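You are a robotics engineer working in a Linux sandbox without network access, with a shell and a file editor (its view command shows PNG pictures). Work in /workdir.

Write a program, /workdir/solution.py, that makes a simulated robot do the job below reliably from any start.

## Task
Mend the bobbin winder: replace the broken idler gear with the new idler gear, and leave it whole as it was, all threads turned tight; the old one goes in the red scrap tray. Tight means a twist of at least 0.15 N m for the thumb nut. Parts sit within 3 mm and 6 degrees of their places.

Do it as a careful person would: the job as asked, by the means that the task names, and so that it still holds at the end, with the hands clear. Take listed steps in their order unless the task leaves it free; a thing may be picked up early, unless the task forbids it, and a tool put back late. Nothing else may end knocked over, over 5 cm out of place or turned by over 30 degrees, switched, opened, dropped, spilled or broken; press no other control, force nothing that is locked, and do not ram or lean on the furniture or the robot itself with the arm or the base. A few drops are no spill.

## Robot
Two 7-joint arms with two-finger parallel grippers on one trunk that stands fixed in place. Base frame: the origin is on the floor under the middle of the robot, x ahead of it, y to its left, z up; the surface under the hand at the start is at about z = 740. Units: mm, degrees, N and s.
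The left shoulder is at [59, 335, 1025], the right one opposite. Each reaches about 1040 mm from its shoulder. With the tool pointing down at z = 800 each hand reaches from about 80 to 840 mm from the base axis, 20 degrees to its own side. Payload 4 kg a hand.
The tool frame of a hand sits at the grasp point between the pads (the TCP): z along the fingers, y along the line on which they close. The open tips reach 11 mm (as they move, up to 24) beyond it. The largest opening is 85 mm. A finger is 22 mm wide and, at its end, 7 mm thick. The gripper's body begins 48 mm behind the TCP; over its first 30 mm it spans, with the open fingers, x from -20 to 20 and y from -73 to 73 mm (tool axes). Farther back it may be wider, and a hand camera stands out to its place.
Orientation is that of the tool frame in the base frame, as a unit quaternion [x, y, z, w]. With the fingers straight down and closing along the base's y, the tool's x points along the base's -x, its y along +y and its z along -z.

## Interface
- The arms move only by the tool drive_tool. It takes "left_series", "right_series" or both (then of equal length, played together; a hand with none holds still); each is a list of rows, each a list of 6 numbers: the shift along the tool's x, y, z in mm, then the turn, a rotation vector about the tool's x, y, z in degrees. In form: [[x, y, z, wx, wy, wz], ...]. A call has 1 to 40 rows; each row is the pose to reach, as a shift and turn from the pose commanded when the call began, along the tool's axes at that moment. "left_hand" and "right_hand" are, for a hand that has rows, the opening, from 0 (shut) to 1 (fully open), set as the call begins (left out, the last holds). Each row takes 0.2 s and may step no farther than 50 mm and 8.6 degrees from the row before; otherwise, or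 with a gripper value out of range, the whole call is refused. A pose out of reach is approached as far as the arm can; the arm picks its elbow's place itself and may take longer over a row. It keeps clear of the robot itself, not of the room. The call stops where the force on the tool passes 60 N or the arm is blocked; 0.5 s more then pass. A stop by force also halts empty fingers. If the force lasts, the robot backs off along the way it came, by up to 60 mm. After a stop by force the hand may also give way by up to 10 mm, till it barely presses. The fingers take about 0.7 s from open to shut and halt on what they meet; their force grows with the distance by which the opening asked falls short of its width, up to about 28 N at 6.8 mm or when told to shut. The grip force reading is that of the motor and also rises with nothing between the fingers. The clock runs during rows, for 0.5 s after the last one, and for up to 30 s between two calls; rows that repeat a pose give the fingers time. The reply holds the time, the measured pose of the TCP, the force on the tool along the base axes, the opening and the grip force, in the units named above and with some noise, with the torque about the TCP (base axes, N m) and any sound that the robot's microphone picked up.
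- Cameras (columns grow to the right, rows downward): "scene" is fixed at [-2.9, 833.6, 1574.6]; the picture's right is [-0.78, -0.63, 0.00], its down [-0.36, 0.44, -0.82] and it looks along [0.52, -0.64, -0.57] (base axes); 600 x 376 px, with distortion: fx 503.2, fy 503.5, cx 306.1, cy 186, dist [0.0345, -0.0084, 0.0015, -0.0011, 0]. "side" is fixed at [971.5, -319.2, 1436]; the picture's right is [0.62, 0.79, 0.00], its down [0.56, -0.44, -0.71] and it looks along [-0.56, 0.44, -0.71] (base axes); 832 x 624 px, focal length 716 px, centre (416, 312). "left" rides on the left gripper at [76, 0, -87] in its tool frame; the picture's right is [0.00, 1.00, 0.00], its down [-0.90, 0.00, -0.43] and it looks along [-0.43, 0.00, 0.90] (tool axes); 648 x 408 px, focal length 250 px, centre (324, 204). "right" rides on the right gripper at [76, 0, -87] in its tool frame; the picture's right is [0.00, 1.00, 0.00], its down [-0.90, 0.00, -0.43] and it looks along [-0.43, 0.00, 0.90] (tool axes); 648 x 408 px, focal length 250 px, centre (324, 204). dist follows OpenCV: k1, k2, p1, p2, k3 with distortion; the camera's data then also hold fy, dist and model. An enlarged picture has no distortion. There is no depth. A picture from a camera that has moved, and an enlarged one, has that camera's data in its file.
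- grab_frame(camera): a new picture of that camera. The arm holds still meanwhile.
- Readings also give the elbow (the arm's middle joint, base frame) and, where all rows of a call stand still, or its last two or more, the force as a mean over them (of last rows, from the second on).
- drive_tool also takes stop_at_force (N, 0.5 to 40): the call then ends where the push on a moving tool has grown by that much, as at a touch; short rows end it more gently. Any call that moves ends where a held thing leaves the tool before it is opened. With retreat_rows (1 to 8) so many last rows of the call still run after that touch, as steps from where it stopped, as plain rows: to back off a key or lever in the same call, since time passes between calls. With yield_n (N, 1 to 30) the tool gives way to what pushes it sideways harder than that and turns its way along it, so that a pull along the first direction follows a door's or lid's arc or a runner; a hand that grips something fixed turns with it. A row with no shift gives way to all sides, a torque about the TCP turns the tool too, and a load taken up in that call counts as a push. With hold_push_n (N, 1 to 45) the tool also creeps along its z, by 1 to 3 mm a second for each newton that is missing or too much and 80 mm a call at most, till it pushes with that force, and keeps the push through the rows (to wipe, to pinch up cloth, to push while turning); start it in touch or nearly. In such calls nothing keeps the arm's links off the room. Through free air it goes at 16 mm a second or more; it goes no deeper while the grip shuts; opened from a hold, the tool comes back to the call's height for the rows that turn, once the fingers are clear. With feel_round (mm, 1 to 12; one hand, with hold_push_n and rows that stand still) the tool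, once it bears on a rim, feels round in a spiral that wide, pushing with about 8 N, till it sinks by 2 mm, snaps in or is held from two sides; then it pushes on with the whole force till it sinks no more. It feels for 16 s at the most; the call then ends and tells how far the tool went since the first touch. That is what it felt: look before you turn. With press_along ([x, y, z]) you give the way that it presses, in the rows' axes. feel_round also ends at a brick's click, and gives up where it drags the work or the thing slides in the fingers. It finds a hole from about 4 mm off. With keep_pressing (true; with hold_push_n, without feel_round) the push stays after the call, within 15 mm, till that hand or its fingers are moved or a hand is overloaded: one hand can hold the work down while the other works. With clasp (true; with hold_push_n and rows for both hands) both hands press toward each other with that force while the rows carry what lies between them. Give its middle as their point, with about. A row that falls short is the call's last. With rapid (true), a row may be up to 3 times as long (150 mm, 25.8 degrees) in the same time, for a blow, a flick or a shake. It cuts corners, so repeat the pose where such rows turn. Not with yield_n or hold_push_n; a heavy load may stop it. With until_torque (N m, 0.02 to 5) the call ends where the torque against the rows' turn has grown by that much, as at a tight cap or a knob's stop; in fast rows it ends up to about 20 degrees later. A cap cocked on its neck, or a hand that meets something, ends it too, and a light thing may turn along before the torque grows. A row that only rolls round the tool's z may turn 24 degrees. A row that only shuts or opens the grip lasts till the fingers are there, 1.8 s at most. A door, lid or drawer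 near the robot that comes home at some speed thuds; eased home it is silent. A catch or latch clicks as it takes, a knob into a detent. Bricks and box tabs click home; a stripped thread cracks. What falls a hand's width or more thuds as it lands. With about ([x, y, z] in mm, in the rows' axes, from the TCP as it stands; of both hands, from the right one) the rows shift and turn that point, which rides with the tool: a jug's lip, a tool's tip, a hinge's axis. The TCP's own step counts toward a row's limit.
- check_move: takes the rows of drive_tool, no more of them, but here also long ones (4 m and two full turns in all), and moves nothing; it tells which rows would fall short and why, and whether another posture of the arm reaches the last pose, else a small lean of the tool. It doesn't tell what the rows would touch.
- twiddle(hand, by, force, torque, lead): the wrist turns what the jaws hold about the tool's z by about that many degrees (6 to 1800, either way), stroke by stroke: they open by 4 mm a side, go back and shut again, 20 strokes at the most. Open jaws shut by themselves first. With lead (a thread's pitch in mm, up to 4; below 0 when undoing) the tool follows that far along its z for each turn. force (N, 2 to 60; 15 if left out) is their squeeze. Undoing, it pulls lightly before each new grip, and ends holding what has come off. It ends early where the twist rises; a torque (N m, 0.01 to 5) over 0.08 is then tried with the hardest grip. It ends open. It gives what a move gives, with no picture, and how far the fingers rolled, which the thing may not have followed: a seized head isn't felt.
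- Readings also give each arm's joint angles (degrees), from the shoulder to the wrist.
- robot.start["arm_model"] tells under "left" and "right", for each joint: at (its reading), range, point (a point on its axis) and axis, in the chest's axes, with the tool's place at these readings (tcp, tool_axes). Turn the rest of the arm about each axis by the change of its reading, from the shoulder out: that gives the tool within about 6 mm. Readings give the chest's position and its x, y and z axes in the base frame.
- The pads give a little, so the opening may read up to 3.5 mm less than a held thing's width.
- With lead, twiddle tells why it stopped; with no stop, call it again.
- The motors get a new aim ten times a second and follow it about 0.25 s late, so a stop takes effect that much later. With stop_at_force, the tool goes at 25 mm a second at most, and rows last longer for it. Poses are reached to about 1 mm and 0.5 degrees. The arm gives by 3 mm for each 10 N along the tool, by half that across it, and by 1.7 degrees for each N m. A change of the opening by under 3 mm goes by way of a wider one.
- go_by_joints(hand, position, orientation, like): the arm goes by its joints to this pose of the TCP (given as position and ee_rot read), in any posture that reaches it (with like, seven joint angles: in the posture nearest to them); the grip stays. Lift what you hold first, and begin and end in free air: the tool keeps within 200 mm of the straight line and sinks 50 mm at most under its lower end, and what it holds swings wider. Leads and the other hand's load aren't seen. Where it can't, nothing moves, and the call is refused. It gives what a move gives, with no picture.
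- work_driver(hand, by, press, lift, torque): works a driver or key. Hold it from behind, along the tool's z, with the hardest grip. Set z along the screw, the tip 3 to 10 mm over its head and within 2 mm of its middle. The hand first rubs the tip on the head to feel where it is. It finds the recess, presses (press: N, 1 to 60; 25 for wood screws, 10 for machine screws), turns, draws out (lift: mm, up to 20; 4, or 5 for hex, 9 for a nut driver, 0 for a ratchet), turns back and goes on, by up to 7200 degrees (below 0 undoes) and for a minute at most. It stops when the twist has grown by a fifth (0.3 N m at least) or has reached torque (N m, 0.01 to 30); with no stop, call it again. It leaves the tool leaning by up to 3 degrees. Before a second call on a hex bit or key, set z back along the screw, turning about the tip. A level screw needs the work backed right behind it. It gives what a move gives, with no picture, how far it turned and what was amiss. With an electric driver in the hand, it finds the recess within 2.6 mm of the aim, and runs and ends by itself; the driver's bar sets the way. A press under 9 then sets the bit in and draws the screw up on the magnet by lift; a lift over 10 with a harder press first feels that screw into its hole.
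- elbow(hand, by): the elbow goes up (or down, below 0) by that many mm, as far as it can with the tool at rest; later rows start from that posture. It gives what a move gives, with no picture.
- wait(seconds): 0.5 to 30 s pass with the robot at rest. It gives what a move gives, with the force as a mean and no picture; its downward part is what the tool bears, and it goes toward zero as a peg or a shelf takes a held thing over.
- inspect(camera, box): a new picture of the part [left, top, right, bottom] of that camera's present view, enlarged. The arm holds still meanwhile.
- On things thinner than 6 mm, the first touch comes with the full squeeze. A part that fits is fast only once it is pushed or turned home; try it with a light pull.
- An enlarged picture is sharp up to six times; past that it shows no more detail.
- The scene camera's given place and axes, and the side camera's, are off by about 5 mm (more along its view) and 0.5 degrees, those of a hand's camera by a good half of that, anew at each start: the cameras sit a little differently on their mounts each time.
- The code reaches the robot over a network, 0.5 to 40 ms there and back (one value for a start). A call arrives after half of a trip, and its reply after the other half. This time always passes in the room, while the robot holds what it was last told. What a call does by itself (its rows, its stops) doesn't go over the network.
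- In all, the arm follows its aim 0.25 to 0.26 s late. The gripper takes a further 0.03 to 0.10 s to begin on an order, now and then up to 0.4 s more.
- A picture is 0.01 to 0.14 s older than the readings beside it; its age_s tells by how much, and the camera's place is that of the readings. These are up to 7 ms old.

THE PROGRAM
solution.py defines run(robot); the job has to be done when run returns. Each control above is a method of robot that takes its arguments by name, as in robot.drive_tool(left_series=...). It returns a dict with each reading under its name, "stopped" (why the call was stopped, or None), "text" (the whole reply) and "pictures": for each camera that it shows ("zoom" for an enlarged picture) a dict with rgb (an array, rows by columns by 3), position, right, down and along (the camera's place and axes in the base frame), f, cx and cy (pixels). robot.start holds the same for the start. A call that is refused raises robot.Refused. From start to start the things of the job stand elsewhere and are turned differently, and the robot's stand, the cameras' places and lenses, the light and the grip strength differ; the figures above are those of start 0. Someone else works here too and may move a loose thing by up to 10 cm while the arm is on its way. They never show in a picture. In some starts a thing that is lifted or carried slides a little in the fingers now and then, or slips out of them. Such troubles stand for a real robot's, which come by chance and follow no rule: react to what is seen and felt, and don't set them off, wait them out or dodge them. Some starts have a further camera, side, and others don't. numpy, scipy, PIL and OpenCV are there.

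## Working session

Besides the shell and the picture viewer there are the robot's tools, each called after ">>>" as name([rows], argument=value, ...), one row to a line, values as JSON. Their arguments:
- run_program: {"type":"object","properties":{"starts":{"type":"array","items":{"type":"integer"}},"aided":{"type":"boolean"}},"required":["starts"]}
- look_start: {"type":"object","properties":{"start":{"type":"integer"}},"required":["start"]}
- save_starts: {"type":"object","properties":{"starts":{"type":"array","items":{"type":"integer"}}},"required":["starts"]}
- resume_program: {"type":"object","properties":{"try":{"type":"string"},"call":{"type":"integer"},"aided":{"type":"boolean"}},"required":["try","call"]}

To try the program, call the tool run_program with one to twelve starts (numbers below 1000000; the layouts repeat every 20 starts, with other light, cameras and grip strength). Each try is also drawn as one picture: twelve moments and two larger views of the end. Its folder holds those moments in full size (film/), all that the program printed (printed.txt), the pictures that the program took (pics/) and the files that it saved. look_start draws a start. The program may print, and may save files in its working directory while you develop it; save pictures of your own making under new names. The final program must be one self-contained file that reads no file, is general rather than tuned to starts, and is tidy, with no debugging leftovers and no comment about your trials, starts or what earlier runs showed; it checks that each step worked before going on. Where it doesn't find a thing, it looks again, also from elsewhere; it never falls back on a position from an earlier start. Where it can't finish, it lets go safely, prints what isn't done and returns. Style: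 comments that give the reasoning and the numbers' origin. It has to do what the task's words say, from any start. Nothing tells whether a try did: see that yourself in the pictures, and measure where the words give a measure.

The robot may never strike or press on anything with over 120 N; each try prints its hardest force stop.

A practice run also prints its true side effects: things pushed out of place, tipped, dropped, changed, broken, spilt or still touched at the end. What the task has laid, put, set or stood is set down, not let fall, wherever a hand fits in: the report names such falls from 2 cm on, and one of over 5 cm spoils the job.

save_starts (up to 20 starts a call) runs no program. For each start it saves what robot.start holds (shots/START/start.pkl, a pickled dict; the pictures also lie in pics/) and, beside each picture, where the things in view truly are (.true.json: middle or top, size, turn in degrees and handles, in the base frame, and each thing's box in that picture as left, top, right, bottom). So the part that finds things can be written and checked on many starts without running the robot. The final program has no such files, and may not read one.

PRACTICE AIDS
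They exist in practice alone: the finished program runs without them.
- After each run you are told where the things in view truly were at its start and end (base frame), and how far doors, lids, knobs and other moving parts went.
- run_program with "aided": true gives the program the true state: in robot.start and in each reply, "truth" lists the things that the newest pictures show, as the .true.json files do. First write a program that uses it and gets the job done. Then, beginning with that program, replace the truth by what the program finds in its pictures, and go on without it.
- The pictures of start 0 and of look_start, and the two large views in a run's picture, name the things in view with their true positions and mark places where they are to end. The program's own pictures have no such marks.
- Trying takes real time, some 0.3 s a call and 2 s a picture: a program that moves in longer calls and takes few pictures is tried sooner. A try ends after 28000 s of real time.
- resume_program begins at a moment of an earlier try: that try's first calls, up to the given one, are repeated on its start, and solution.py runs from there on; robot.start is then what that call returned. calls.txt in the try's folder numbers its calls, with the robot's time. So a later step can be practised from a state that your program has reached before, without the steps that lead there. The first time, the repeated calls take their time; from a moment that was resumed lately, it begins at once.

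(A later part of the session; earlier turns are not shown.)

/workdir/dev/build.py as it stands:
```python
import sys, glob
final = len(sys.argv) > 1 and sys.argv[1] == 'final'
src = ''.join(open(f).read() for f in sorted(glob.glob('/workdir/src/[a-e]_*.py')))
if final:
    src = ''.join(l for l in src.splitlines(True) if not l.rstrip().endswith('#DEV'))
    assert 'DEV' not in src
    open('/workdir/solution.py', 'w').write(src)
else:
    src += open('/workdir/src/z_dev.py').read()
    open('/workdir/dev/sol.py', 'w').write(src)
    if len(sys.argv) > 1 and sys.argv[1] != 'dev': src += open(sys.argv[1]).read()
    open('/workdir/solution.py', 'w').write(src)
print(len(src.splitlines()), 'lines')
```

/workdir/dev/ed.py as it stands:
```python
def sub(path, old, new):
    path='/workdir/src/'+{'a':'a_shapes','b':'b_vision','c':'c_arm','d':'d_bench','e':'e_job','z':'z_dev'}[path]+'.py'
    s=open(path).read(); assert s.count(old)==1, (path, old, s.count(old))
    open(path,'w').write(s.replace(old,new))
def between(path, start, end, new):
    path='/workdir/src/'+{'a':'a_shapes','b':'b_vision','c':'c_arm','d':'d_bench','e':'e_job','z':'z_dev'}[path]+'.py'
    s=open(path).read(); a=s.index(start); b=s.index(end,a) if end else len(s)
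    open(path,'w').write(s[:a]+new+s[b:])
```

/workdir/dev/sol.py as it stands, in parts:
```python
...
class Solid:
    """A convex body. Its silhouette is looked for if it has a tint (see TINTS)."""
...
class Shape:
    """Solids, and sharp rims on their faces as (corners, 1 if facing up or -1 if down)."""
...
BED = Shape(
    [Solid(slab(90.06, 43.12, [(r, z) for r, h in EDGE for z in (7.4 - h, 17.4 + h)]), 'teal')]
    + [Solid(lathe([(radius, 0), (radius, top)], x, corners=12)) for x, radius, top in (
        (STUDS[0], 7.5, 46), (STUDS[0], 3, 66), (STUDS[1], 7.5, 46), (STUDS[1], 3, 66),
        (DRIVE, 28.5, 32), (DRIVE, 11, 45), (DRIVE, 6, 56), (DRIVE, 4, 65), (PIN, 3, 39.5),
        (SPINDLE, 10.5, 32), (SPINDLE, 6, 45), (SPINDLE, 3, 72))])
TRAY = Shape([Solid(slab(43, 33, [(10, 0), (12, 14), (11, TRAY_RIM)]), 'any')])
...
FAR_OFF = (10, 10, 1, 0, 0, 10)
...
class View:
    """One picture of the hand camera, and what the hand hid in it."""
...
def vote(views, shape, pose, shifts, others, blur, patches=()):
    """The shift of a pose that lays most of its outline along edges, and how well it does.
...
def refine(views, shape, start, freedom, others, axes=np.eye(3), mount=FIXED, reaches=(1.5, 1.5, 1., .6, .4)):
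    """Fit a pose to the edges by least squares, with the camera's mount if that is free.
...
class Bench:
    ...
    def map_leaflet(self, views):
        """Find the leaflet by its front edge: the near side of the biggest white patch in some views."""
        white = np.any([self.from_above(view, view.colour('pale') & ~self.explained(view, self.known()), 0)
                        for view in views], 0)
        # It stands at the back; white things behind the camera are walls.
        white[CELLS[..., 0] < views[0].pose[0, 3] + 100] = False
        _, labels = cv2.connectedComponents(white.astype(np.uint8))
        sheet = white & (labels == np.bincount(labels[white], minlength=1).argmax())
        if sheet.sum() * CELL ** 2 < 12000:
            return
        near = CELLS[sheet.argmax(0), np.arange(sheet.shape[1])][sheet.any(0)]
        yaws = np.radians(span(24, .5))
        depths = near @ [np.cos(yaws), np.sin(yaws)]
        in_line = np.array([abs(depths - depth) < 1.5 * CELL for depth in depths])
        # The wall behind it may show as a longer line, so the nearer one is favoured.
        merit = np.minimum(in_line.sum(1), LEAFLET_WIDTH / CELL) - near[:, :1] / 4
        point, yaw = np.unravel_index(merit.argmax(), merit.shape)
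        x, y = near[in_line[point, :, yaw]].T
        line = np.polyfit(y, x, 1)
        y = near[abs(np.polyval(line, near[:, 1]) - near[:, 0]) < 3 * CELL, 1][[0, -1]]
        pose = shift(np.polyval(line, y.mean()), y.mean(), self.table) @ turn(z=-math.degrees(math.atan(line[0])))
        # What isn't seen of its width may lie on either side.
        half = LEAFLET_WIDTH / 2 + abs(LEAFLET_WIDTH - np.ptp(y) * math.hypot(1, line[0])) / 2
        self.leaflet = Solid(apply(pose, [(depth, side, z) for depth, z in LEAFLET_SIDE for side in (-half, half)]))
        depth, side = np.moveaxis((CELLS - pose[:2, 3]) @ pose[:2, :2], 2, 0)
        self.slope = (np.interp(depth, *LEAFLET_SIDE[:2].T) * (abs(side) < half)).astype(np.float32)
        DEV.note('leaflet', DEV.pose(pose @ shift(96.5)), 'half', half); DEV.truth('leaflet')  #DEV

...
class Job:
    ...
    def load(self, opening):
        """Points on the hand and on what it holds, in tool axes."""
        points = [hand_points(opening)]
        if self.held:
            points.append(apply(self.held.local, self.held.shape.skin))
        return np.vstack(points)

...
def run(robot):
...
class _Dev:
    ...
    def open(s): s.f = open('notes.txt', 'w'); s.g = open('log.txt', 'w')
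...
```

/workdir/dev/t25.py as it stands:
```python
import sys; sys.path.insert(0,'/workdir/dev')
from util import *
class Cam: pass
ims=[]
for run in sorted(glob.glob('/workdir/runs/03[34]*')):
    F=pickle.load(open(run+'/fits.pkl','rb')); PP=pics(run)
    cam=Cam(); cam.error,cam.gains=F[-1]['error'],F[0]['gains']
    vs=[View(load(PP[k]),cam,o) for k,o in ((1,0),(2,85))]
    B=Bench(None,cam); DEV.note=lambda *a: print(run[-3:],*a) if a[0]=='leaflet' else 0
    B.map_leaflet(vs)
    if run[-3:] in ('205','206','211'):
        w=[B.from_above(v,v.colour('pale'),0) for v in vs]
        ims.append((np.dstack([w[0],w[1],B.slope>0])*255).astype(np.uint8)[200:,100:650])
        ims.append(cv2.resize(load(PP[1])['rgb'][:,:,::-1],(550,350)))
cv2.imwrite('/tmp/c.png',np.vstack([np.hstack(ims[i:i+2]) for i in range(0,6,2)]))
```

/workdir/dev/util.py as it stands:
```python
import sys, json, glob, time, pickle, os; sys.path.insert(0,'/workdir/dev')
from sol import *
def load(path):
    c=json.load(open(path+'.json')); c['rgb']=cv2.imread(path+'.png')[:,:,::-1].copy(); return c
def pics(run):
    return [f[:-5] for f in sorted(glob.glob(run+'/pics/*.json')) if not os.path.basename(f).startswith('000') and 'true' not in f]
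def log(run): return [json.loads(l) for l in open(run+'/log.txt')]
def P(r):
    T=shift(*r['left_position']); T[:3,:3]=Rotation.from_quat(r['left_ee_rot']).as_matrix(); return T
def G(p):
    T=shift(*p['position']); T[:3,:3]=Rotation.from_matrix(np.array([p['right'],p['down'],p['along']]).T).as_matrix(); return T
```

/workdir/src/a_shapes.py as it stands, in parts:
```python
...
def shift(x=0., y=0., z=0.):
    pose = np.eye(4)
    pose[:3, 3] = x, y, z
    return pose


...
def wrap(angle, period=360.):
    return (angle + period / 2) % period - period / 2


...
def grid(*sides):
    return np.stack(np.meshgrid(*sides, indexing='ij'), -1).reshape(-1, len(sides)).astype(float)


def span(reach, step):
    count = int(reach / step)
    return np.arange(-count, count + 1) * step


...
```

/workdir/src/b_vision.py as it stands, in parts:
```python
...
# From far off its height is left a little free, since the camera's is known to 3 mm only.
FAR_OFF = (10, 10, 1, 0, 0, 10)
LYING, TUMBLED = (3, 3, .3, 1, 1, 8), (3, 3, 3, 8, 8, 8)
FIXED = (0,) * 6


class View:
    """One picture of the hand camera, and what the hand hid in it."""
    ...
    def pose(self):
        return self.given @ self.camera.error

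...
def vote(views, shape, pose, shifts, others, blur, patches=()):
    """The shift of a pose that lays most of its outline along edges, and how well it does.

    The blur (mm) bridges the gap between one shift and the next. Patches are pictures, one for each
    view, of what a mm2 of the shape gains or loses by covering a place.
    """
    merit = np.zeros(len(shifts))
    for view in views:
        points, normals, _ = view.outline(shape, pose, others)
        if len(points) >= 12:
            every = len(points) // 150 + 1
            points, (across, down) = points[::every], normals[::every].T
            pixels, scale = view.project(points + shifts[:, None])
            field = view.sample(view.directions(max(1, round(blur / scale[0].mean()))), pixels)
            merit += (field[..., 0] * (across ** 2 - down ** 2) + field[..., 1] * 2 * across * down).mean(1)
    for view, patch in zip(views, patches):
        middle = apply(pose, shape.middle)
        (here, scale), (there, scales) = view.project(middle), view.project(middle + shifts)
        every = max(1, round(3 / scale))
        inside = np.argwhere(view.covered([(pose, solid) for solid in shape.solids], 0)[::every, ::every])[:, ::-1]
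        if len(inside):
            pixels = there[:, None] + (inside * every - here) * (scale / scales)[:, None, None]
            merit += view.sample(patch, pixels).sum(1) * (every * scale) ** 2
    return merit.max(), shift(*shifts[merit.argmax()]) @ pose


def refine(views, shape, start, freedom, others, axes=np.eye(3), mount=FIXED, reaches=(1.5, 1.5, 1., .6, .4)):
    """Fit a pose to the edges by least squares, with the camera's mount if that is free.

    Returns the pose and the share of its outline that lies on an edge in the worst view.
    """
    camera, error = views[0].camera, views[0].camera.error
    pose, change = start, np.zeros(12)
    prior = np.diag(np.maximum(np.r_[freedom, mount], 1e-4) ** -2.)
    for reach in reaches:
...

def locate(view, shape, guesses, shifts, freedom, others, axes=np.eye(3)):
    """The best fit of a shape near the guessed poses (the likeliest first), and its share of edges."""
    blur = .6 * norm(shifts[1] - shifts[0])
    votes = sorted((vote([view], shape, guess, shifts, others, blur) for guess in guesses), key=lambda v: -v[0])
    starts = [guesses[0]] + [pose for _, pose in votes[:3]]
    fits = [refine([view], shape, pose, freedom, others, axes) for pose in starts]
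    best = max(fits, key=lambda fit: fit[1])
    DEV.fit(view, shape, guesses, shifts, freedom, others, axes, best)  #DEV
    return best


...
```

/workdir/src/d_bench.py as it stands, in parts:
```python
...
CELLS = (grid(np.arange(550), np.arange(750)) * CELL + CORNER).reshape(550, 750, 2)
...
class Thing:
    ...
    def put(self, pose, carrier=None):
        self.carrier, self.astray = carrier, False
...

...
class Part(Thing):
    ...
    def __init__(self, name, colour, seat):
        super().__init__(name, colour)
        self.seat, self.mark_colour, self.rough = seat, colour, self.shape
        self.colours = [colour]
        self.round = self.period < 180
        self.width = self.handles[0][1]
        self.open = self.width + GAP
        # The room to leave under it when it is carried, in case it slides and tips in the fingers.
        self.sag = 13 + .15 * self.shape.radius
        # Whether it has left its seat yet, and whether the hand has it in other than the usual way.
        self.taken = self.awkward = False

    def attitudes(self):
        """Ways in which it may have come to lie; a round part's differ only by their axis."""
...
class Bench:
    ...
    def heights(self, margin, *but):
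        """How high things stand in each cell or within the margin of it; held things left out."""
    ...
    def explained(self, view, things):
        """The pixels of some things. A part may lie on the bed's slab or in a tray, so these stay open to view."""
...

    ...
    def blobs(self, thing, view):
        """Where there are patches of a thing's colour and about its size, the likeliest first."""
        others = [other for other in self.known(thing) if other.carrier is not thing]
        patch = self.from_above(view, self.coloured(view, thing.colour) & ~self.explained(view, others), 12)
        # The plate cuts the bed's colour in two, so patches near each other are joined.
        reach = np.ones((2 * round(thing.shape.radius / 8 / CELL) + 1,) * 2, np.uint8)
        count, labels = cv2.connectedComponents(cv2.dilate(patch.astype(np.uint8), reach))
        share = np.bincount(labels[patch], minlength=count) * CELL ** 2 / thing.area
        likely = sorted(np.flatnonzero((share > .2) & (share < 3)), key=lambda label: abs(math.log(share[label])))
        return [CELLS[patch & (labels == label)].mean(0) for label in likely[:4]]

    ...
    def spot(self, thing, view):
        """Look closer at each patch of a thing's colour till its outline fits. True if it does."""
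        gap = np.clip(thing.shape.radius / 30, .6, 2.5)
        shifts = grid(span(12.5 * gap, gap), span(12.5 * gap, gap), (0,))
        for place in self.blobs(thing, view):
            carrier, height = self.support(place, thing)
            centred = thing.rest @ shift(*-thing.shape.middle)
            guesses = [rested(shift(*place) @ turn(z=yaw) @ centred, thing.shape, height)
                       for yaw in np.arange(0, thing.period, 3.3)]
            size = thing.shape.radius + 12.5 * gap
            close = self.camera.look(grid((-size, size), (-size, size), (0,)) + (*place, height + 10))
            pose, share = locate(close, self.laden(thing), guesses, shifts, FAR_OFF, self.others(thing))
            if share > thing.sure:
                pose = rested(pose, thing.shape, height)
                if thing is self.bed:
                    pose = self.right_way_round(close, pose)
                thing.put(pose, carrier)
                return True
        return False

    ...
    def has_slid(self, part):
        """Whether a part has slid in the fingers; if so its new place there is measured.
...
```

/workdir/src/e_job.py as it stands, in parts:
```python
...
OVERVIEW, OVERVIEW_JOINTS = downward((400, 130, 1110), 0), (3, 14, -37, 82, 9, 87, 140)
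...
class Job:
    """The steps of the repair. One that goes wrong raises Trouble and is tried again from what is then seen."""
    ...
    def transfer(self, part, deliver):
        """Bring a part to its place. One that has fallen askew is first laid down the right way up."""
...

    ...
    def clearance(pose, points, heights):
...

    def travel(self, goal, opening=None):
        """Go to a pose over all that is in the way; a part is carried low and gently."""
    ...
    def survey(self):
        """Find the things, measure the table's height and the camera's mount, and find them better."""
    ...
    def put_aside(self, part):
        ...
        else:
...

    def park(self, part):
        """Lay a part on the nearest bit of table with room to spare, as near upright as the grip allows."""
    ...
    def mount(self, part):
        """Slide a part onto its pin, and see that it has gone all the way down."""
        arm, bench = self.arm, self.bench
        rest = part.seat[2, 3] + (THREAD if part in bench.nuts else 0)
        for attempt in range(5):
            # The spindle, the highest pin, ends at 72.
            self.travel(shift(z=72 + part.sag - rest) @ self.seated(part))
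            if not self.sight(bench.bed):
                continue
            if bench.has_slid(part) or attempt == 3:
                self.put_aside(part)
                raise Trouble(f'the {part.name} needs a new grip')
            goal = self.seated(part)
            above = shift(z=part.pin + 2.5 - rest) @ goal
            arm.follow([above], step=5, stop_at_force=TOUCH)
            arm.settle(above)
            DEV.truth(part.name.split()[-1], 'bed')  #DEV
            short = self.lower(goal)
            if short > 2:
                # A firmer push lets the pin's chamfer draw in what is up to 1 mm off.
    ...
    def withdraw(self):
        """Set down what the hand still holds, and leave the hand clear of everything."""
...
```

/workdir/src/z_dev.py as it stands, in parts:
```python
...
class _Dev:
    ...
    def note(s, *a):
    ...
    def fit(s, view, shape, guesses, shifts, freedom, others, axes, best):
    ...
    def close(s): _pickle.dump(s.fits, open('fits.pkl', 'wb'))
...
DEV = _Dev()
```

View /tmp/c.png

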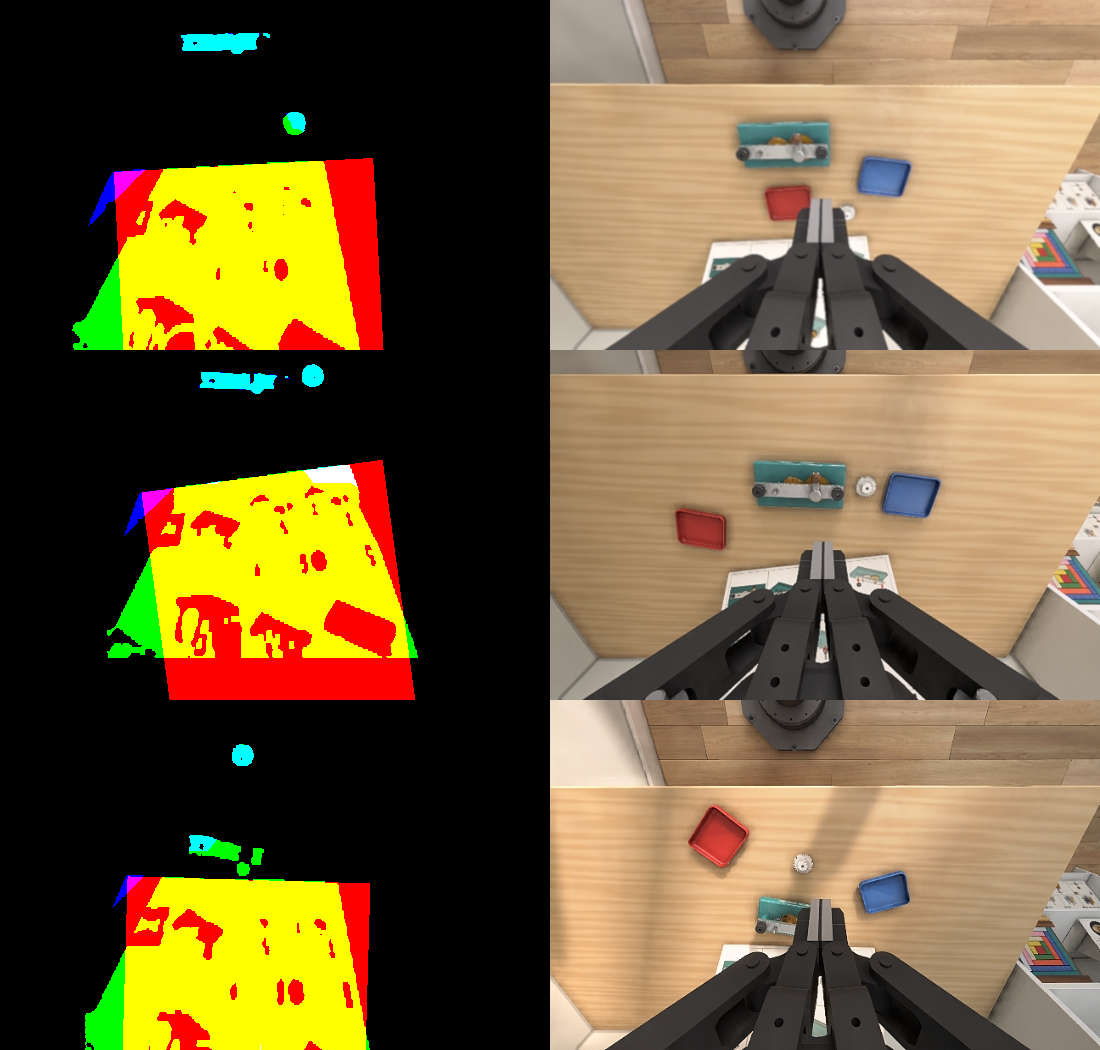

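```bash
cd /workdir; cat > /tmp/e.py <<'E'
import sys; sys.path.insert(0,'/workdir/dev')
from ed import *
sub('d','''        _, labels = cv2.connectedComponents(white.astype(np.uint8))
''','''        # The fingers may cut a corner off, so patches within 40 mm of each other are joined.
        _, labels = cv2.connectedComponents(cv2.dilate(white.astype(np.uint8), np.ones((21, 21), np.uint8)))
''')
E
python3 /tmp/e.py; python3 dev/build.py; python3 dev/t25.py | cut -c1-60
cat > dev/t26.py <<'E'
"""far fits: variants"""
import sys; sys.path.insert(0,'/workdir/dev')
from util import *
import sol
from multiprocessing import Pool
class Cam: pass
def loc(view, shape, guesses, shifts, freedom, others, reaches):
    blur = .6 * norm(shifts[1] - shifts[0])
    votes = sorted((vote([view], shape, guess, shifts, others, blur) for guess in guesses), key=lambda v: -v[0])
    starts = [guesses[0]] + [pose for _, pose in votes[:3]]
    out=[]
    for fr,re in zip(freedom,reaches): out.append(max([refine([view], shape, pose, fr, others,reaches=re) for pose in starts],key=lambda f:f[1]))
    return out
R0=(1.5,1.5,1,.6,.4); R1=(4,4,3,2,1.5,1,.6,.4)
def one(run):
    out=[]; F=pickle.load(open(run+'/fits.pkl','rb')); PP=pics(run)
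    if not F or len(PP)<F[-1]['k']: return []
    T=[t for t in log(run)[3]['r'].get('truth',[]) if 'centre' in t] or [t for r in log(run)[:8] for t in r['r'].get('truth',[]) if 'centre' in t]
    if not T: return []
    for i,f in enumerate(F[:16]):
        if f['freedom']!=FAR_OFF or f['k']>30: continue
        cam=Cam(); cam.error,cam.gains=f['error'],f['gains']
        v=View(load(PP[f['k']-1]),cam,f['opening'])
        shape=getattr(sol,f['shape']) if '+' not in f['shape'] else Shape(BED.solids+[Solid(p) for p in f['riders']])
        others=[(getattr(sol,a) if '+' not in a else TRAY,b) for a,b in f['others']]
        res=loc(v,shape,f['guesses'],f['shifts'].astype(float),[FAR_OFF,(10,10,4,0,0,10),(10,10,4,0,0,10),(10,10,2,0,0,10)],others,[R0,R0,R1,R1])
        key={'BED+':('bed',),'TRAY':('tray','dish'),'GEAR':('idler',)}[f['shape']]
        err=[min([norm(np.array(t['centre'][:2])-p[:2,3]) for t in T if any(k in t['name'] for k in key)]+[999]) for p,s in res]
        out.append((run[-12:],i+1,f['shape'],np.abs(f['error']-np.eye(4)).max()>0,[s for p,s in res],err,[p[2,3] for p,s in res]))
    return out
if __name__=='__main__':
    runs=[r for p in sys.argv[1:] for r in sorted(glob.glob(f'/workdir/runs/{p}*')) if os.path.exists(r+'/fits.pkl')]
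    R=sum(Pool(4).map(one,runs),[]); print(len(R))
    for sh in ('BED+','TRAY','GEAR'):
        for cal in (0,1):
            A=[r for r in R if r[2]==sh and r[3]==cal]
            if not A: continue
            for k in range(4):
                good=np.sort([r[4][k] for r in A if r[5][k]<20]); bad=np.sort([r[4][k] for r in A if r[5][k]>=20])
                e=[r[5][k] for r in A if r[5][k]<20]
                print(sh,cal,k,len(good),'low',good[:6].round(2),'med %.2f'%np.median(good),'err %.1f %.1f'%(np.mean(e),max(e)),'false',bad[::-1][:4].round(2))
E
time python3 dev/t26.py 017 018 019 020 023 026 028 032 033 034
```

```text
1901 lines
200 leaflet (781.3 142.7 740.0 | 3.4 t0.0) half 213.37163544
201 leaflet (696.0 113.3 740.0 | 0.2 t0.0) half 215.00083847
202 leaflet (719.0 152.6 740.0 | -3.8 t0.0) half 213.4650979
203 leaflet (708.3 55.5 740.0 | 8.6 t0.0) half 213.415616026
204 leaflet (680.4 184.6 740.0 | -3.8 t0.0) half 213.4705628
205 leaflet (828.0 39.1 740.0 | 3.0 t0.0) half 212.295709635
206 leaflet (751.9 100.1 740.0 | 7.8 t0.0) half 212.97752051
207 leaflet (786.9 200.5 740.0 | -4.5 t0.0) half 212.6509876
208 leaflet (788.2 75.2 740.0 | 1.3 t0.0) half 213.057112138
209 leaflet (747.0 26.2 740.0 | 10.9 t0.0) half 213.82428669
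210 leaflet (691.9 171.2 740.0 | 6.1 t0.0) half 214.21082590
211 leaflet (853.6 59.8 740.0 | -1.9 t0.0) half 213.11797024
132 leaflet (690.9 191.4 740.0 | -7.5 t0.0) half 213.8350064
133 leaflet (732.0 168.1 740.0 | 4.8 t0.0) half 212.75348891
134 leaflet (695.1 188.0 740.0 | -5.4 t0.0) half 213.9342154
135 leaflet (710.5 163.1 740.0 | 6.6 t0.0) half 213.40538507
136 leaflet (793.8 191.1 740.0 | 10.8 t0.0) half 212.7643069
137 leaflet (726.9 128.3 740.0 | 0.8 t0.0) half 213.01904326
138 leaflet (779.7 68.3 740.0 | 5.5 t0.0) half 214.002156424
139 leaflet (804.3 60.7 740.0 | -4.3 t0.0) half 212.61142657
362
BED+ 0 0 55 low [0.34 0.35 0.36 0.43 0.43 0.46] med 0.73 err 3.1 9.3 false [0.46 0.46 0.46 0.22]
BED+ 0 1 56 low [0.23 0.48 0.54 0.56 0.56 0.58] med 0.78 err 3.3 9.5 false [0.46 0.46 0.45 0.21]
BED+ 0 2 59 low [0.47 0.61 0.62 0.64 0.64 0.64] med 0.78 err 3.5 9.5 false [0.46 0.46 0.43]
BED+ 0 3 59 low [0.46 0.53 0.58 0.59 0.61 0.61] med 0.78 err 3.2 9.4 false [0.46 0.46 0.43]
TRAY 0 0 50 low [0.53 0.56 0.62 0.62 0.63 0.65] med 0.79 err 3.2 8.8 false [0.93 0.92 0.9  0.89]
TRAY 0 1 50 low [0.42 0.58 0.63 0.64 0.65 0.66] med 0.86 err 3.3 9.0 false [0.93 0.92 0.9  0.9 ]
TRAY 0 2 50 low [0.62 0.66 0.69 0.7  0.71 0.72] med 0.87 err 6.3 16.5 false [0.94 0.93 0.9  0.9 ]
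TRAY 0 3 50 low [0.59 0.66 0.71 0.71 0.72 0.74] med 0.87 err 6.1 15.0 false [0.94 0.93 0.91 0.9 ]
TRAY 1 0 50 low [0.6  0.65 0.67 0.69 0.69 0.71] med 0.87 err 2.1 3.6 false [0.92 0.91 0.91 0.91]
TRAY 1 1 50 low [0.36 0.51 0.63 0.65 0.68 0.69] med 0.87 err 2.4 8.0 false [0.92 0.91 0.91 0.9 ]
TRAY 1 2 50 low [0.66 0.68 0.7  0.73 0.73 0.76] med 0.88 err 4.2 15.2 false [0.92 0.92 0.91 0.91]
TRAY 1 3 50 low [0.67 0.69 0.7  0.71 0.72 0.72] med 0.87 err 3.7 14.4 false [0.92 0.92 0.92 0.91]
GEAR 0 0 47 low [0.64 0.74 0.83 0.84 0.84 0.84] med 0.95 err 3.3 11.1 false [0.25 0.25 0.24 0.19]
GEAR 0 1 47 low [0.73 0.9  0.9  0.91 0.91 0.91] med 0.96 err 3.0 8.2 false [0.25 0.24 0.24 0.19]
GEAR 0 2 47 low [0.73 0.91 0.91 0.91 0.91 0.91] med 0.96 err 3.0 8.2 false [0.25 0.25 0.23 0.19]
GEAR 0 3 47 low [0.69 0.87 0.87 0.88 0.89 0.91] med 0.96 err 3.1 9.2 false [0.25 0.24 0.24 0.17]
GEAR 1 0 47 low [0.86 0.88 0.91 0.92 0.92 0.92] med 0.95 err 1.4 3.9 false [0.26 0.24 0.23 0.21]
GEAR 1 1 47 low [0.86 0.87 0.91 0.91 0.92 0.92] med 0.96 err 1.2 3.2 false [0.27 0.26 0.23 0.22]
GEAR 1 2 47 low [0.86 0.87 0.91 0.92 0.93 0.93] med 0.96 err 1.3 3.2 false [0.27 0.24 0.23 0.22]
GEAR 1 3 47 low [0.86 0.87 0.91 0.92 0.92 0.92] med 0.96 err 1.3 3.5 false [0.27 0.25 0.22 0.21]
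real	1m36.541s
user	3m8.827s
sys	0m1.358s
```

```bash
cd /workdir; cat > /tmp/e.py <<'E'
import sys; sys.path.insert(0,'/workdir/dev')
from ed import *
sub('b','''FAR_OFF = (10, 10, 1, 0, 0, 10)
''','''FAR_OFF, UNSCALED = (10, 10, 1, 0, 0, 10), (10, 10, 4, 0, 0, 10)
''')
sub('b','''FIXED = (0,) * 6
''','''FIXED = (0,) * 6
# How far from an outline (mm) its edges are sought, in each round of a fit.
NEAR, WIDE = (1.5, 1.5, 1, .6, .4), (4, 4, 3, 2, 1.5, 1, .6, .4)
''')
sub('b','mount=FIXED, reaches=(1.5, 1.5, 1., .6, .4)):','mount=FIXED, reaches=NEAR):')
sub('b','def locate(view, shape, guesses, shifts, freedom, others, axes=np.eye(3)):','def locate(view, shape, guesses, shifts, freedom, others, axes=np.eye(3), reaches=NEAR):')
sub('b','refine([view], shape, pose, freedom, others, axes) for pose in starts','refine([view], shape, pose, freedom, others, axes, reaches=reaches) for pose in starts')
sub('d','''        gap = np.clip(thing.shape.radius / 30, .6, 2.5)
        shifts = grid(span(12.5 * gap, gap), span(12.5 * gap, gap), (0,))
''','''        gap = np.clip(thing.shape.radius / 30, .6, 3)
        shifts = grid(span(12.5 * gap, gap), span(12.5 * gap, gap), (0,))
        # The bed is needed before the camera's mount is known, and may then look 4 mm too long or short.
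        freedom, reaches = (UNSCALED, WIDE) if thing is self.bed else (FAR_OFF, NEAR)
''')
sub('d','guesses, shifts, FAR_OFF, self.others(thing))','guesses, shifts, freedom, self.others(thing), reaches=reaches)')
sub('d','''& ~self.explained(view, others), 12)
''','''& ~self.explained(view, others), 12)
        # The hands reach 840 mm from the base's axis; what lies well beyond is no part of the job.
        patch &= norm(CELLS, axis=2) < 900
''')
sub('d','''        self.taken = self.awkward = False
''','''        self.taken = self.awkward = False
        self.regrips = 0
''')
sub('e','''            if bench.has_slid(part) or attempt == 3:
                self.put_aside(part)
''','''            # A slid part sits less firmly, so it is gripped anew; if that doesn't help, it goes on as measured.
            if bench.has_slid(part) and part.regrips < 3 or attempt == 3:
                part.regrips += 1
                self.put_aside(part)
''')
E
python3 /tmp/e.py
cat > dev/x12.py <<'E'


def run(robot):
    robot = DEV.wrap(robot); job = Job(robot); job.survey()
    b, arm = job.bench, job.arm
    rng = np.random.default_rng(int(abs(np.array(robot.start['pictures']['left']['rgb'], float).sum())) % 100000)
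    pts = b.leaflet.points; foot = pts[pts[:, 2] < 750]; foot = foot[np.argsort(foot[:, 0])[:2]]
    if abs(foot[0, 1] - foot[1, 1]) < 300: foot = np.array([foot[0], [p for p in pts[np.argsort(pts[:, 0])] if p[2] < 750 and abs(p[1] - foot[0, 1]) > 300][0]])
    foot = foot[np.argsort(foot[:, 1])]; along = (foot[1] - foot[0]) / norm(foot[1] - foot[0]); deep = np.array([along[1], -along[0], 0])
    spots = [foot[1] + 28 * along + 15 * deep, foot[1] + 45 * along + 60 * deep, foot[1] - 60 * along - 35 * deep, foot[1] - 160 * along - 35 * deep, foot[1] + 10 * along - 35 * deep]
    try:
        for part in (b.new, b.crank, b.nuts[0]):
            for k in rng.permutation(5)[:2]:
                spot = spots[k]
                DEV.note('STEP', 'move', part.name, k, spot)
                def deliver(part):
                    real = job.places_near
                    job.places_near = lambda here: [(3 * norm(d), spot[:2] + d) for d in grid(span(80, 10), span(80, 10))]
                    ch = job.choose
                    job.choose = lambda o, p, m, *but: ch(o, p, (6, 4), *but)
                    try: job.park(part)
                    finally: job.places_near, job.choose = real, ch
                job.transfer(part, deliver)
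                true = part.pose
                for _ in range(50):
                    a = rng.uniform(2, 4.3); fake = shift(85 * math.cos(a), 85 * math.sin(a)) @ true
                    if job.clearance(fake, part.shape.skin, b.heights(26, part)) > -1: break
                part.put(fake)
                job.travel(OVERVIEW)
                DEV.note('STEP', 'refind', part.name, DEV.pose(true), DEV.pose(fake))
                job.transfer(part, job.put_aside)
                print(part.name, k, 'ok')
    except Exception as why:
        import traceback; DEV.note('STOPPED', traceback.format_exc()); print('STOPPED', why)
    job.withdraw(); DEV.close()
E
python3 dev/build.py dev/x12.py; awk 'length>120 && !/#DEV/' src/[a-e]*.py
```

```text
1945 lines
            pose, share = locate(close, self.laden(thing), guesses, shifts, freedom, self.others(thing), reaches=reaches)
```

>>> run_program(starts=[210,201,204,205], aided=true)

```text
start 210: the program ran to its end; ended at 271 s after 161 calls; force stops 0; side effects: none; picture: runs/035_start210/film.png
truly, at the start (base frame, mm): bobbin winder bed middle [459.0, 139.0, 773.0], turned -91.0 degrees; drive gear middle [460.0, 174.0, 784.0], turned -91.0 degrees; spindle gear middle [458.0, 96.0, 787.0], turned -91.0 degrees; idler gear middle [478.0, 299.0, 751.0], turned 107.0 degrees; bridge plate middle [459.0, 140.0, 790.0], turned -91.0 degrees; thumb nut middle [461.0, 216.0, 802.0], turned -91.0 degrees; thumb nut middle [458.0, 64.0, 802.0], turned -91.0 degrees; crank middle [443.0, 175.0, 820.0], turned -91.0 degrees; broken idler gear middle [459.0, 126.0, 773.0], turned -91.0 degrees; red scrap tray top [476.0, -54.0, 744.0], turned 76.0 degrees; bobbin winder leaflet middle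 [689.0, 166.0, 873.0], turned -84.0 degrees; spares dish middle [417.0, 420.0, 748.0], turned -89.0 degrees; scrap tray middle [476.0, -54.0, 748.0], turned -104.0 degrees
truly, at the end (base frame, mm): bobbin winder bed middle [459.0, 139.0, 773.0], turned -91.0 degrees; drive gear middle [460.0, 174.0, 784.0], turned -91.0 degrees; spindle gear middle [458.0, 96.0, 787.0], turned -91.0 degrees; idler gear middle [526.0, 308.0, 751.0], turned -161.0 degrees; bridge plate middle [459.0, 140.0, 790.0], turned -91.0 degrees; thumb nut middle [461.0, 216.0, 802.0], turned -91.0 degrees; thumb nut middle [458.0, 64.0, 802.0], turned -91.0 degrees; crank middle [695.0, 394.0, 751.0], turned 171.0 degrees; broken idler gear middle [459.0, 126.0, 773.0], turned -91.0 degrees; red scrap tray top [476.0, -54.0, 744.0], turned 76.0 degrees; spares dish middle [417.0, 420.0, 748.0], turned -89.0 degrees
new gear 4 ok
new gear 2 ok
the crank has left the fingers; going on from there
STOPPED the crank is nowhere to be seen

start 201: the program ran to its end; ended at 524 s after 330 calls; force stops 0; side effects: none; picture: runs/035_start201/film.png
truly, at the start (base frame, mm): bobbin winder bed middle [464.0, 72.0, 773.0], turned -61.0 degrees; drive gear middle [447.0, 103.0, 784.0], turned -61.0 degrees; spindle gear middle [484.0, 34.0, 787.0], turned -61.0 degrees; idler gear middle [308.0, 207.0, 751.0], turned -27.0 degrees; bridge plate middle [463.0, 73.0, 790.0], turned -61.0 degrees; thumb nut middle [427.0, 139.0, 802.0], turned -61.0 degrees; thumb nut middle [500.0, 6.0, 802.0], turned -61.0 degrees; crank middle [432.0, 95.0, 820.0], turned -61.0 degrees; broken idler gear middle [470.0, 60.0, 773.0], turned -61.0 degrees; red scrap tray top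 [488.0, -193.0, 744.0], turned 81.0 degrees; scrap tray middle [488.0, -193.0, 748.0], turned -99.0 degrees; spares dish middle [410.0, 311.0, 748.0], turned -101.0 degrees; bobbin winder leaflet middle [693.0, 112.0, 873.0], turned -90.0 degrees
truly, at the end (base frame, mm): bobbin winder bed middle [463.0, 72.0, 773.0], turned -61.0 degrees; drive gear middle [447.0, 103.0, 784.0], turned -61.0 degrees; spindle gear middle [484.0, 34.0, 787.0], turned -61.0 degrees; idler gear middle [542.0, 266.0, 751.0], turned -80.0 degrees; bridge plate middle [463.0, 73.0, 790.0], turned -61.0 degrees; thumb nut middle [537.0, 157.0, 748.0], turned 94.0 degrees; thumb nut middle [499.0, 6.0, 802.0], turned -61.0 degrees; crank middle [530.0, 350.0, 757.0], turned -151.0 degrees; broken idler gear middle [469.0, 61.0, 773.0], turned -61.0 degrees; red scrap tray top [488.0, -193.0, 744.0], turned 81.0 degrees; bobbin winder leaflet middle [693.0, 112.0, 873.0], turned -90.0 degrees; spares dish middle [421.0, 315.0, 748.0], turned -111.0 degrees; scrap tray middle [488.0, -193.0, 748.0], turned -99.0 degrees
new gear 1 ok
new gear 2 ok
crank 4 ok
crank 2 ok
thumb nut 2 ok
the fingers missed the thumb nut; going on from there
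thumb nut 3 ok

start 204: the program ran to its end; ended at 488 s after 306 calls; force stops 0; side effects: none; picture: runs/035_start204/film.png
truly, at the start (base frame, mm): bobbin winder bed middle [350.0, 113.0, 773.0], turned -142.0 degrees; drive gear middle [378.0, 135.0, 784.0], turned -142.0 degrees; spindle gear middle [316.0, 87.0, 787.0], turned -142.0 degrees; idler gear middle [498.0, 288.0, 751.0], turned 85.0 degrees; bridge plate middle [351.0, 114.0, 790.0], turned -142.0 degrees; thumb nut middle [411.0, 160.0, 802.0], turned -142.0 degrees; thumb nut middle [291.0, 67.0, 802.0], turned -142.0 degrees; crank middle [368.0, 148.0, 820.0], turned -142.0 degrees; broken idler gear middle [340.0, 105.0, 773.0], turned -142.0 degrees; red scrap tray top [495.0, -71.0, 744.0], turned 101.0 degrees; spares dish middle [420.0, 419.0, 748.0], turned -97.0 degrees; scrap tray middle [495.0, -71.0, 748.0], turned -79.0 degrees; bobbin winder leaflet middle [680.0, 180.0, 873.0], turned -95.0 degrees
truly, at the end (base frame, mm): bobbin winder bed middle [350.0, 113.0, 773.0], turned -142.0 degrees; drive gear middle [378.0, 135.0, 784.0], turned -142.0 degrees; spindle gear middle [317.0, 87.0, 787.0], turned -141.0 degrees; idler gear middle [535.0, 244.0, 751.0], turned 145.0 degrees; bridge plate middle [351.0, 114.0, 790.0], turned -142.0 degrees; thumb nut middle [551.0, 428.0, 748.0], turned 90.0 degrees; thumb nut middle [291.0, 67.0, 802.0], turned -142.0 degrees; crank middle [541.0, 357.0, 757.0], turned -113.0 degrees; broken idler gear middle [340.0, 105.0, 773.0], turned -141.0 degrees; red scrap tray top [495.0, -71.0, 744.0], turned 101.0 degrees; spares dish middle [420.0, 419.0, 748.0], turned -97.0 degrees; bobbin winder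 leaflet middle [684.0, 180.0, 873.0], turned -95.0 degrees
new gear 0 ok
new gear 3 ok
crank 0 ok
crank 2 ok
thumb nut 1 ok
thumb nut 0 ok

start 205: the program ran to its end; ended at 434 s after 278 calls; force stops 0; side effects: none; picture: runs/035_start205/film.png
truly, at the start (base frame, mm): bobbin winder bed middle [465.0, 49.0, 773.0], turned -89.0 degrees; drive gear middle [465.0, 84.0, 784.0], turned -89.0 degrees; spindle gear middle [466.0, 6.0, 787.0], turned -89.0 degrees; idler gear middle [641.0, 188.0, 751.0], turned -17.0 degrees; bridge plate middle [465.0, 50.0, 790.0], turned -89.0 degrees; thumb nut middle [464.0, 126.0, 802.0], turned -89.0 degrees; thumb nut middle [467.0, -26.0, 802.0], turned -89.0 degrees; crank middle [448.0, 83.0, 820.0], turned -89.0 degrees; broken idler gear middle [466.0, 36.0, 773.0], turned -89.0 degrees; red scrap tray top [613.0, 46.0, 744.0], turned -85.0 degrees; spares dish middle [541.0, 269.0, 748.0], turned -97.0 degrees; scrap tray middle [613.0, 46.0, 748.0], turned 95.0 degrees; bobbin winder leaflet middle [826.0, 41.0, 873.0], turned -87.0 degrees
truly, at the end (base frame, mm): bobbin winder bed middle [465.0, 49.0, 773.0], turned -89.0 degrees; drive gear middle [464.0, 83.0, 784.0], turned -89.0 degrees; spindle gear middle [466.0, 6.0, 787.0], turned -89.0 degrees; idler gear middle [751.0, 370.0, 751.0], turned -180.0 degrees; bridge plate middle [465.0, 50.0, 790.0], turned -89.0 degrees; thumb nut middle [653.0, 275.0, 748.0], turned 163.0 degrees; thumb nut middle [467.0, -26.0, 802.0], turned -89.0 degrees; crank middle [712.0, 310.0, 757.0], turned -119.0 degrees; broken idler gear middle [466.0, 36.0, 773.0], turned -89.0 degrees; red scrap tray top [613.0, 46.0, 744.0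], turned -85.0 degrees; spares dish middle [541.0, 269.0, 748.0], turned -97.0 degrees; scrap tray middle [613.0, 46.0, 748.0], turned 95.0 degrees; bobbin winder leaflet middle [826.0, 41.0, 873.0], turned -87.0 degrees
new gear 3 ok
new gear 0 ok
the fingers missed the crank; going on from there
crank 4 ok
crank 0 ok
thumb nut 3 ok
thumb nut 0 ok
```

```bash
cd /workdir; F='STEP|TROUBLE|STOPPED|marks|tumbled|take |gripped |chose|park|set down|lowered|stopped in|other grips'; echo 210; grep -E "$F" runs/035_start210/notes.txt | sed -n '/move crank/,$p' | cut -c1-210 | head -50; echo 201; grep -E "$F| fit " runs/035_start201/notes.txt | grep -B14 -A8 "TROUBLE" | cut -c1-210;  echo 205; grep -E "$F| fit " runs/035_start205/notes.txt | grep -B12 -A6 "TROUBLE" | cut -c1-210
cat > dev/t27.py <<'E'
import sys,json,numpy as np
run,name=sys.argv[1:3]; last=None
for l in open(run+'/log.txt'):
    r=json.loads(l)
    for t in r['r'].get('truth',[]):
        if name in t['name'] and 'centre' in t:
            c=np.r_[t['centre'][:2],t['yaw']]
            if last is not None and np.abs(c-last).max()>1.5: print(r['n'],r['call'],last,c,r['r'].get('left_position'))
            last=c
E
echo; python3 dev/t27.py runs/035_start204 leaflet; python3 dev/t27.py runs/035_start201 dish
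```

```text
210
103 153.3 STEP move crank 1 [629.67, 422.7, 740.68]
108 158.0   take crank (459.9 174.8 796.4 | -91.2 t0.0) 
113 164.6   gripped 21.9 37.5 [0.9, 0.6, 1.3]
114 164.6    gripped at crank share 0.89 change [-0.05, -0.09, -0.01, 0.01, -0.03, 0.32] local (-0.5 -0.1 29.3 | -90.0 t180.0)
116 168.5    chose (616.8 430.5 771.2 | 148.5 t148.3) margin 6
116 168.5    park off rest 0.0 slant 31.73 failed 0
117 174.6       > drive_tool ['stopped in row 25 (left hand): the held thing left the tool; the commanded pose is now the measured one'] F [0.4, 0.2, -0.2] o 0.0
117 174.6 TROUBLE the crank has left the fingers
124 189.3    chose (628.2 432.8 900.7 | 92.0 t180.0) margin 20
126 193.1    chose (619.3 419.0 900.7 | -158.0 t180.0) margin 20
128 195.9    chose (632.3 413.5 900.7 | -68.0 t180.0) margin 20
130 199.1    marks 2 crank 3 []
130 199.1    chose (628.1 632.8 900.7 | 92.8 t180.0) margin 20
132 203.4    chose (619.4 618.9 900.7 | -157.2 t180.0) margin 20
134 205.8    chose (635.4 615.4 900.7 | -47.2 t180.0) margin 20
136 208.7    marks 3 crank 3 []
136 208.7    chose (635.1 230.3 930.7 | 49.2 t180.0) margin 20
138 213.8    chose (619.2 226.3 930.7 | 159.2 t180.0) margin 20
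140 216.4    chose (628.5 212.8 930.7 | -90.8 t180.0) margin 20
142 219.6    marks 4 crank 3 []
142 219.6    chose (471.0 432.5 900.7 | 75.9 t180.0) margin 20
144 223.8    chose (458.6 421.8 900.7 | -174.1 t180.0) margin 20
146 226.2    chose (473.0 413.8 900.7 | -64.1 t180.0) margin 20
148 228.7    marks 5 crank 3 [[229.0, 417.0, 774.0], [229.0, 387.0, 774.0]]
148 228.7    chose (249.2 436.8 859.6 | 90.7 t165.0) margin 20
150 233.0    chose (240.6 423.3 863.2 | -158.4 t165.0) margin 20
152 235.5    chose (256.1 419.3 859.9 | -48.0 t165.0) margin 20
154 238.0    tumbled 2 crank [(0.13, 90), (0.12, 97), (0.12, 152), (0.11, 97), (0.1, 152)] [200.2, 403.03, 751.88]
154 238.0    chose (252.2 403.4 859.5 | 80.6 t165.0) margin 20
156 255.6    chose (241.4 391.7 863.2 | -168.4 t165.0) margin 20
158 258.0    chose (256.0 385.0 860.0 | -58.1 t165.0) margin 20
160 260.6    tumbled 3 crank [(0.16, 100), (0.14, 100), (0.14, 100), (0.13, 152), (0.13, 152)] [207.7, 393.34, 798.0]
160 260.6    marks 6 crank 0 []
160 260.6 STOPPED Traceback (most recent call last):
201
262 414.4    park off rest 0.0 slant 0.35 failed 0
264 416.4    fit 62 NUT pic 82 (564.2 166.5 755.1 | -4.6 t0.0) score 0.96 d [0.06, 0.05, -0.14]
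265 419.2       > drive_tool ["stopped in row 11 (left hand): the force on the tool changed by as much as was asked; the commanded pose now lies on the row's line, as far along as the tool go"] F [0.2, 0.2, 1.2
265 419.2    lowered [0.16, 0.16, -0.14]
267 421.3    fit 63 NUT pic 83 (562.0 164.7 740.2 | -4.2 t0.0) score 0.74 d [-1.46, -1.18, 0.0]
267 421.3   set down thumb nut (562.0 164.7 740.2 | -4.2 t0.0)
268 424.0 STEP refind thumb nut (562.0 164.7 740.2 | -4.2 t0.0) (493.3 214.7 740.2 | -4.2 t0.0)
268 424.0    chose (493.3 214.7 765.5 | 5.8 t180.0) margin 10
270 426.6    fit 64 NUT pic 84 (493.3 214.7 740.2 | -4.2 t0.0) score 0.00 d [0.0, 0.0, 0.0]
272 426.6    fit 65 NUT pic 86 (408.1 261.5 740.2 | -1.2 t0.0) score 0.54 d [0.65, 7.32, 0.01]
272 426.6    chose (408.1 261.5 768.5 | 158.8 t180.0) margin 4
274 430.0    fit 66 NUT pic 87 (407.8 263.1 740.2 | -2.1 t0.0) score 0.51 d [-0.29, 1.63, -0.0]
274 430.0   take thumb nut (407.8 263.1 740.2 | -2.1 t0.0) 
277 434.6   gripped 3.0 28.9 [1.2, -0.1, 1.0]
277 434.6 TROUBLE the fingers missed the thumb nut
280 447.1    chose (407.8 263.1 768.5 | 177.9 t180.0) margin 4
282 450.4    fit 67 NUT pic 88 (407.8 263.1 740.2 | -2.1 t0.0) score 0.00 d [0.0, 0.0, 0.0]
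284 450.4    fit 68 NUT pic 90 (482.1 135.9 762.0 | 0.6 t0.0) score 0.20 d [-0.49, -0.93, -0.18]
285 450.4    fit 69 NUT pic 91 (463.3 298.6 740.3 | -0.4 t0.0) score 0.14 d [0.17, -0.11, 0.04]
289 454.8    fit 70 BED+ pic 93 (462.8 72.6 740.3 | 119.4 t0.0) score 0.97 d [2.24, 5.25, 0.12]
289 454.8    chose (414.4 270.6 900.2 | 48.7 t180.0) margin 20
291 457.5    chose (398.5 266.7 900.2 | 158.7 t180.0) margin 20
293 459.8    chose (407.6 253.1 900.2 | -91.3 t180.0) margin 20
205
94 122.2    park off rest 0.0 slant 31.72 failed 0
96 126.8    fit 33 CRANK pic 44 (685.1 256.1 764.7 | -89.3 t34.1) score 0.75 d [1.35, 0.09, -0.99]
97 129.9       > drive_tool ["stopped in row 12 (left hand): the force on the tool changed by as much as was asked; the commanded pose now lies on the row's line, as far along as the tool go"] F [0.3, -0.4, 0.4
97 129.9    lowered [0.38, -0.54, -0.83]
99 132.0    fit 34 CRANK pic 45 (685.6 255.5 745.6 | -88.7 t31.7) score 0.77 d [0.6, -0.05, 0.0]
99 132.0   set down crank (685.6 255.5 745.6 | -88.7 t31.7)
100 135.8 STEP refind crank (685.6 255.5 745.6 | -88.7 t31.7) (606.3 286.1 745.6 | -88.7 t31.7)
100 135.8    chose (553.1 289.2 777.0 | 27.4 t164.7) margin 8
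100 135.8    other grips [(16, '(553.1 289.2 777.0 | 27.4 t164.7)', [-4.0, -29.0, 55.0, 139.0, -80.0, 37.0], 2)] failed 0
102 139.1    fit 35 CRANK pic 46 (613.1 281.6 745.6 | -82.6 t31.7) score 0.17 d [6.75, -4.51, 0.0]
102 139.1   take crank (606.3 286.1 745.6 | -88.7 t31.7) awkward
104 142.9   gripped 0.0 32.2 [0.0, 0.0, 0.2]
104 142.9 TROUBLE the fingers missed the crank
111 152.2    fit 36 BED+ pic 48 (464.6 49.9 740.5 | 91.2 t0.0) score 0.75 d [27.67, 5.51, 0.3]
111 152.2    chose (611.9 294.4 900.2 | 56.1 t180.0) margin 20
113 155.4    chose (596.6 288.5 900.2 | 166.1 t180.0) margin 20
115 157.8    chose (607.4 276.2 900.2 | -83.9 t180.0) margin 20
117 160.7    marks 1 crank 3 [[636.0, 253.0, 752.0], [630.0, 103.0, 743.0]]
117 160.7    chose (642.4 261.1 842.2 | 52.7 t180.0) margin 20

236 drive_tool [680. 180. -95.] [683. 180. -95.] [667.1, 438.3, 782.7]
277 drive_tool [ 410.  311. -101.] [ 421.  315. -111.] [407.7, 262.5, 769.2]
```

```bash
cd /workdir; python3 - <<'E'
import sys; sys.path.insert(0,'dev')
from util import *
a=[cv2.imread('runs/035_start201/fit%03d.jpg'%k) for k in (65,66)]
PP=pics('runs/035_start201'); b=[cv2.imread(PP[84]+'.png')]
m=pickle.load(open('runs/035_start210/marks02.pkl','rb')); c=[cv2.imdecode(v['rgb'],1)[:,:,::-1] for v in m['views']]
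cv2.imwrite('/tmp/c.png',cv2.resize(np.vstack([np.hstack(b+a),np.hstack(c)]),None,fx=.75,fy=.75))
E
```

```text
(no output)
```

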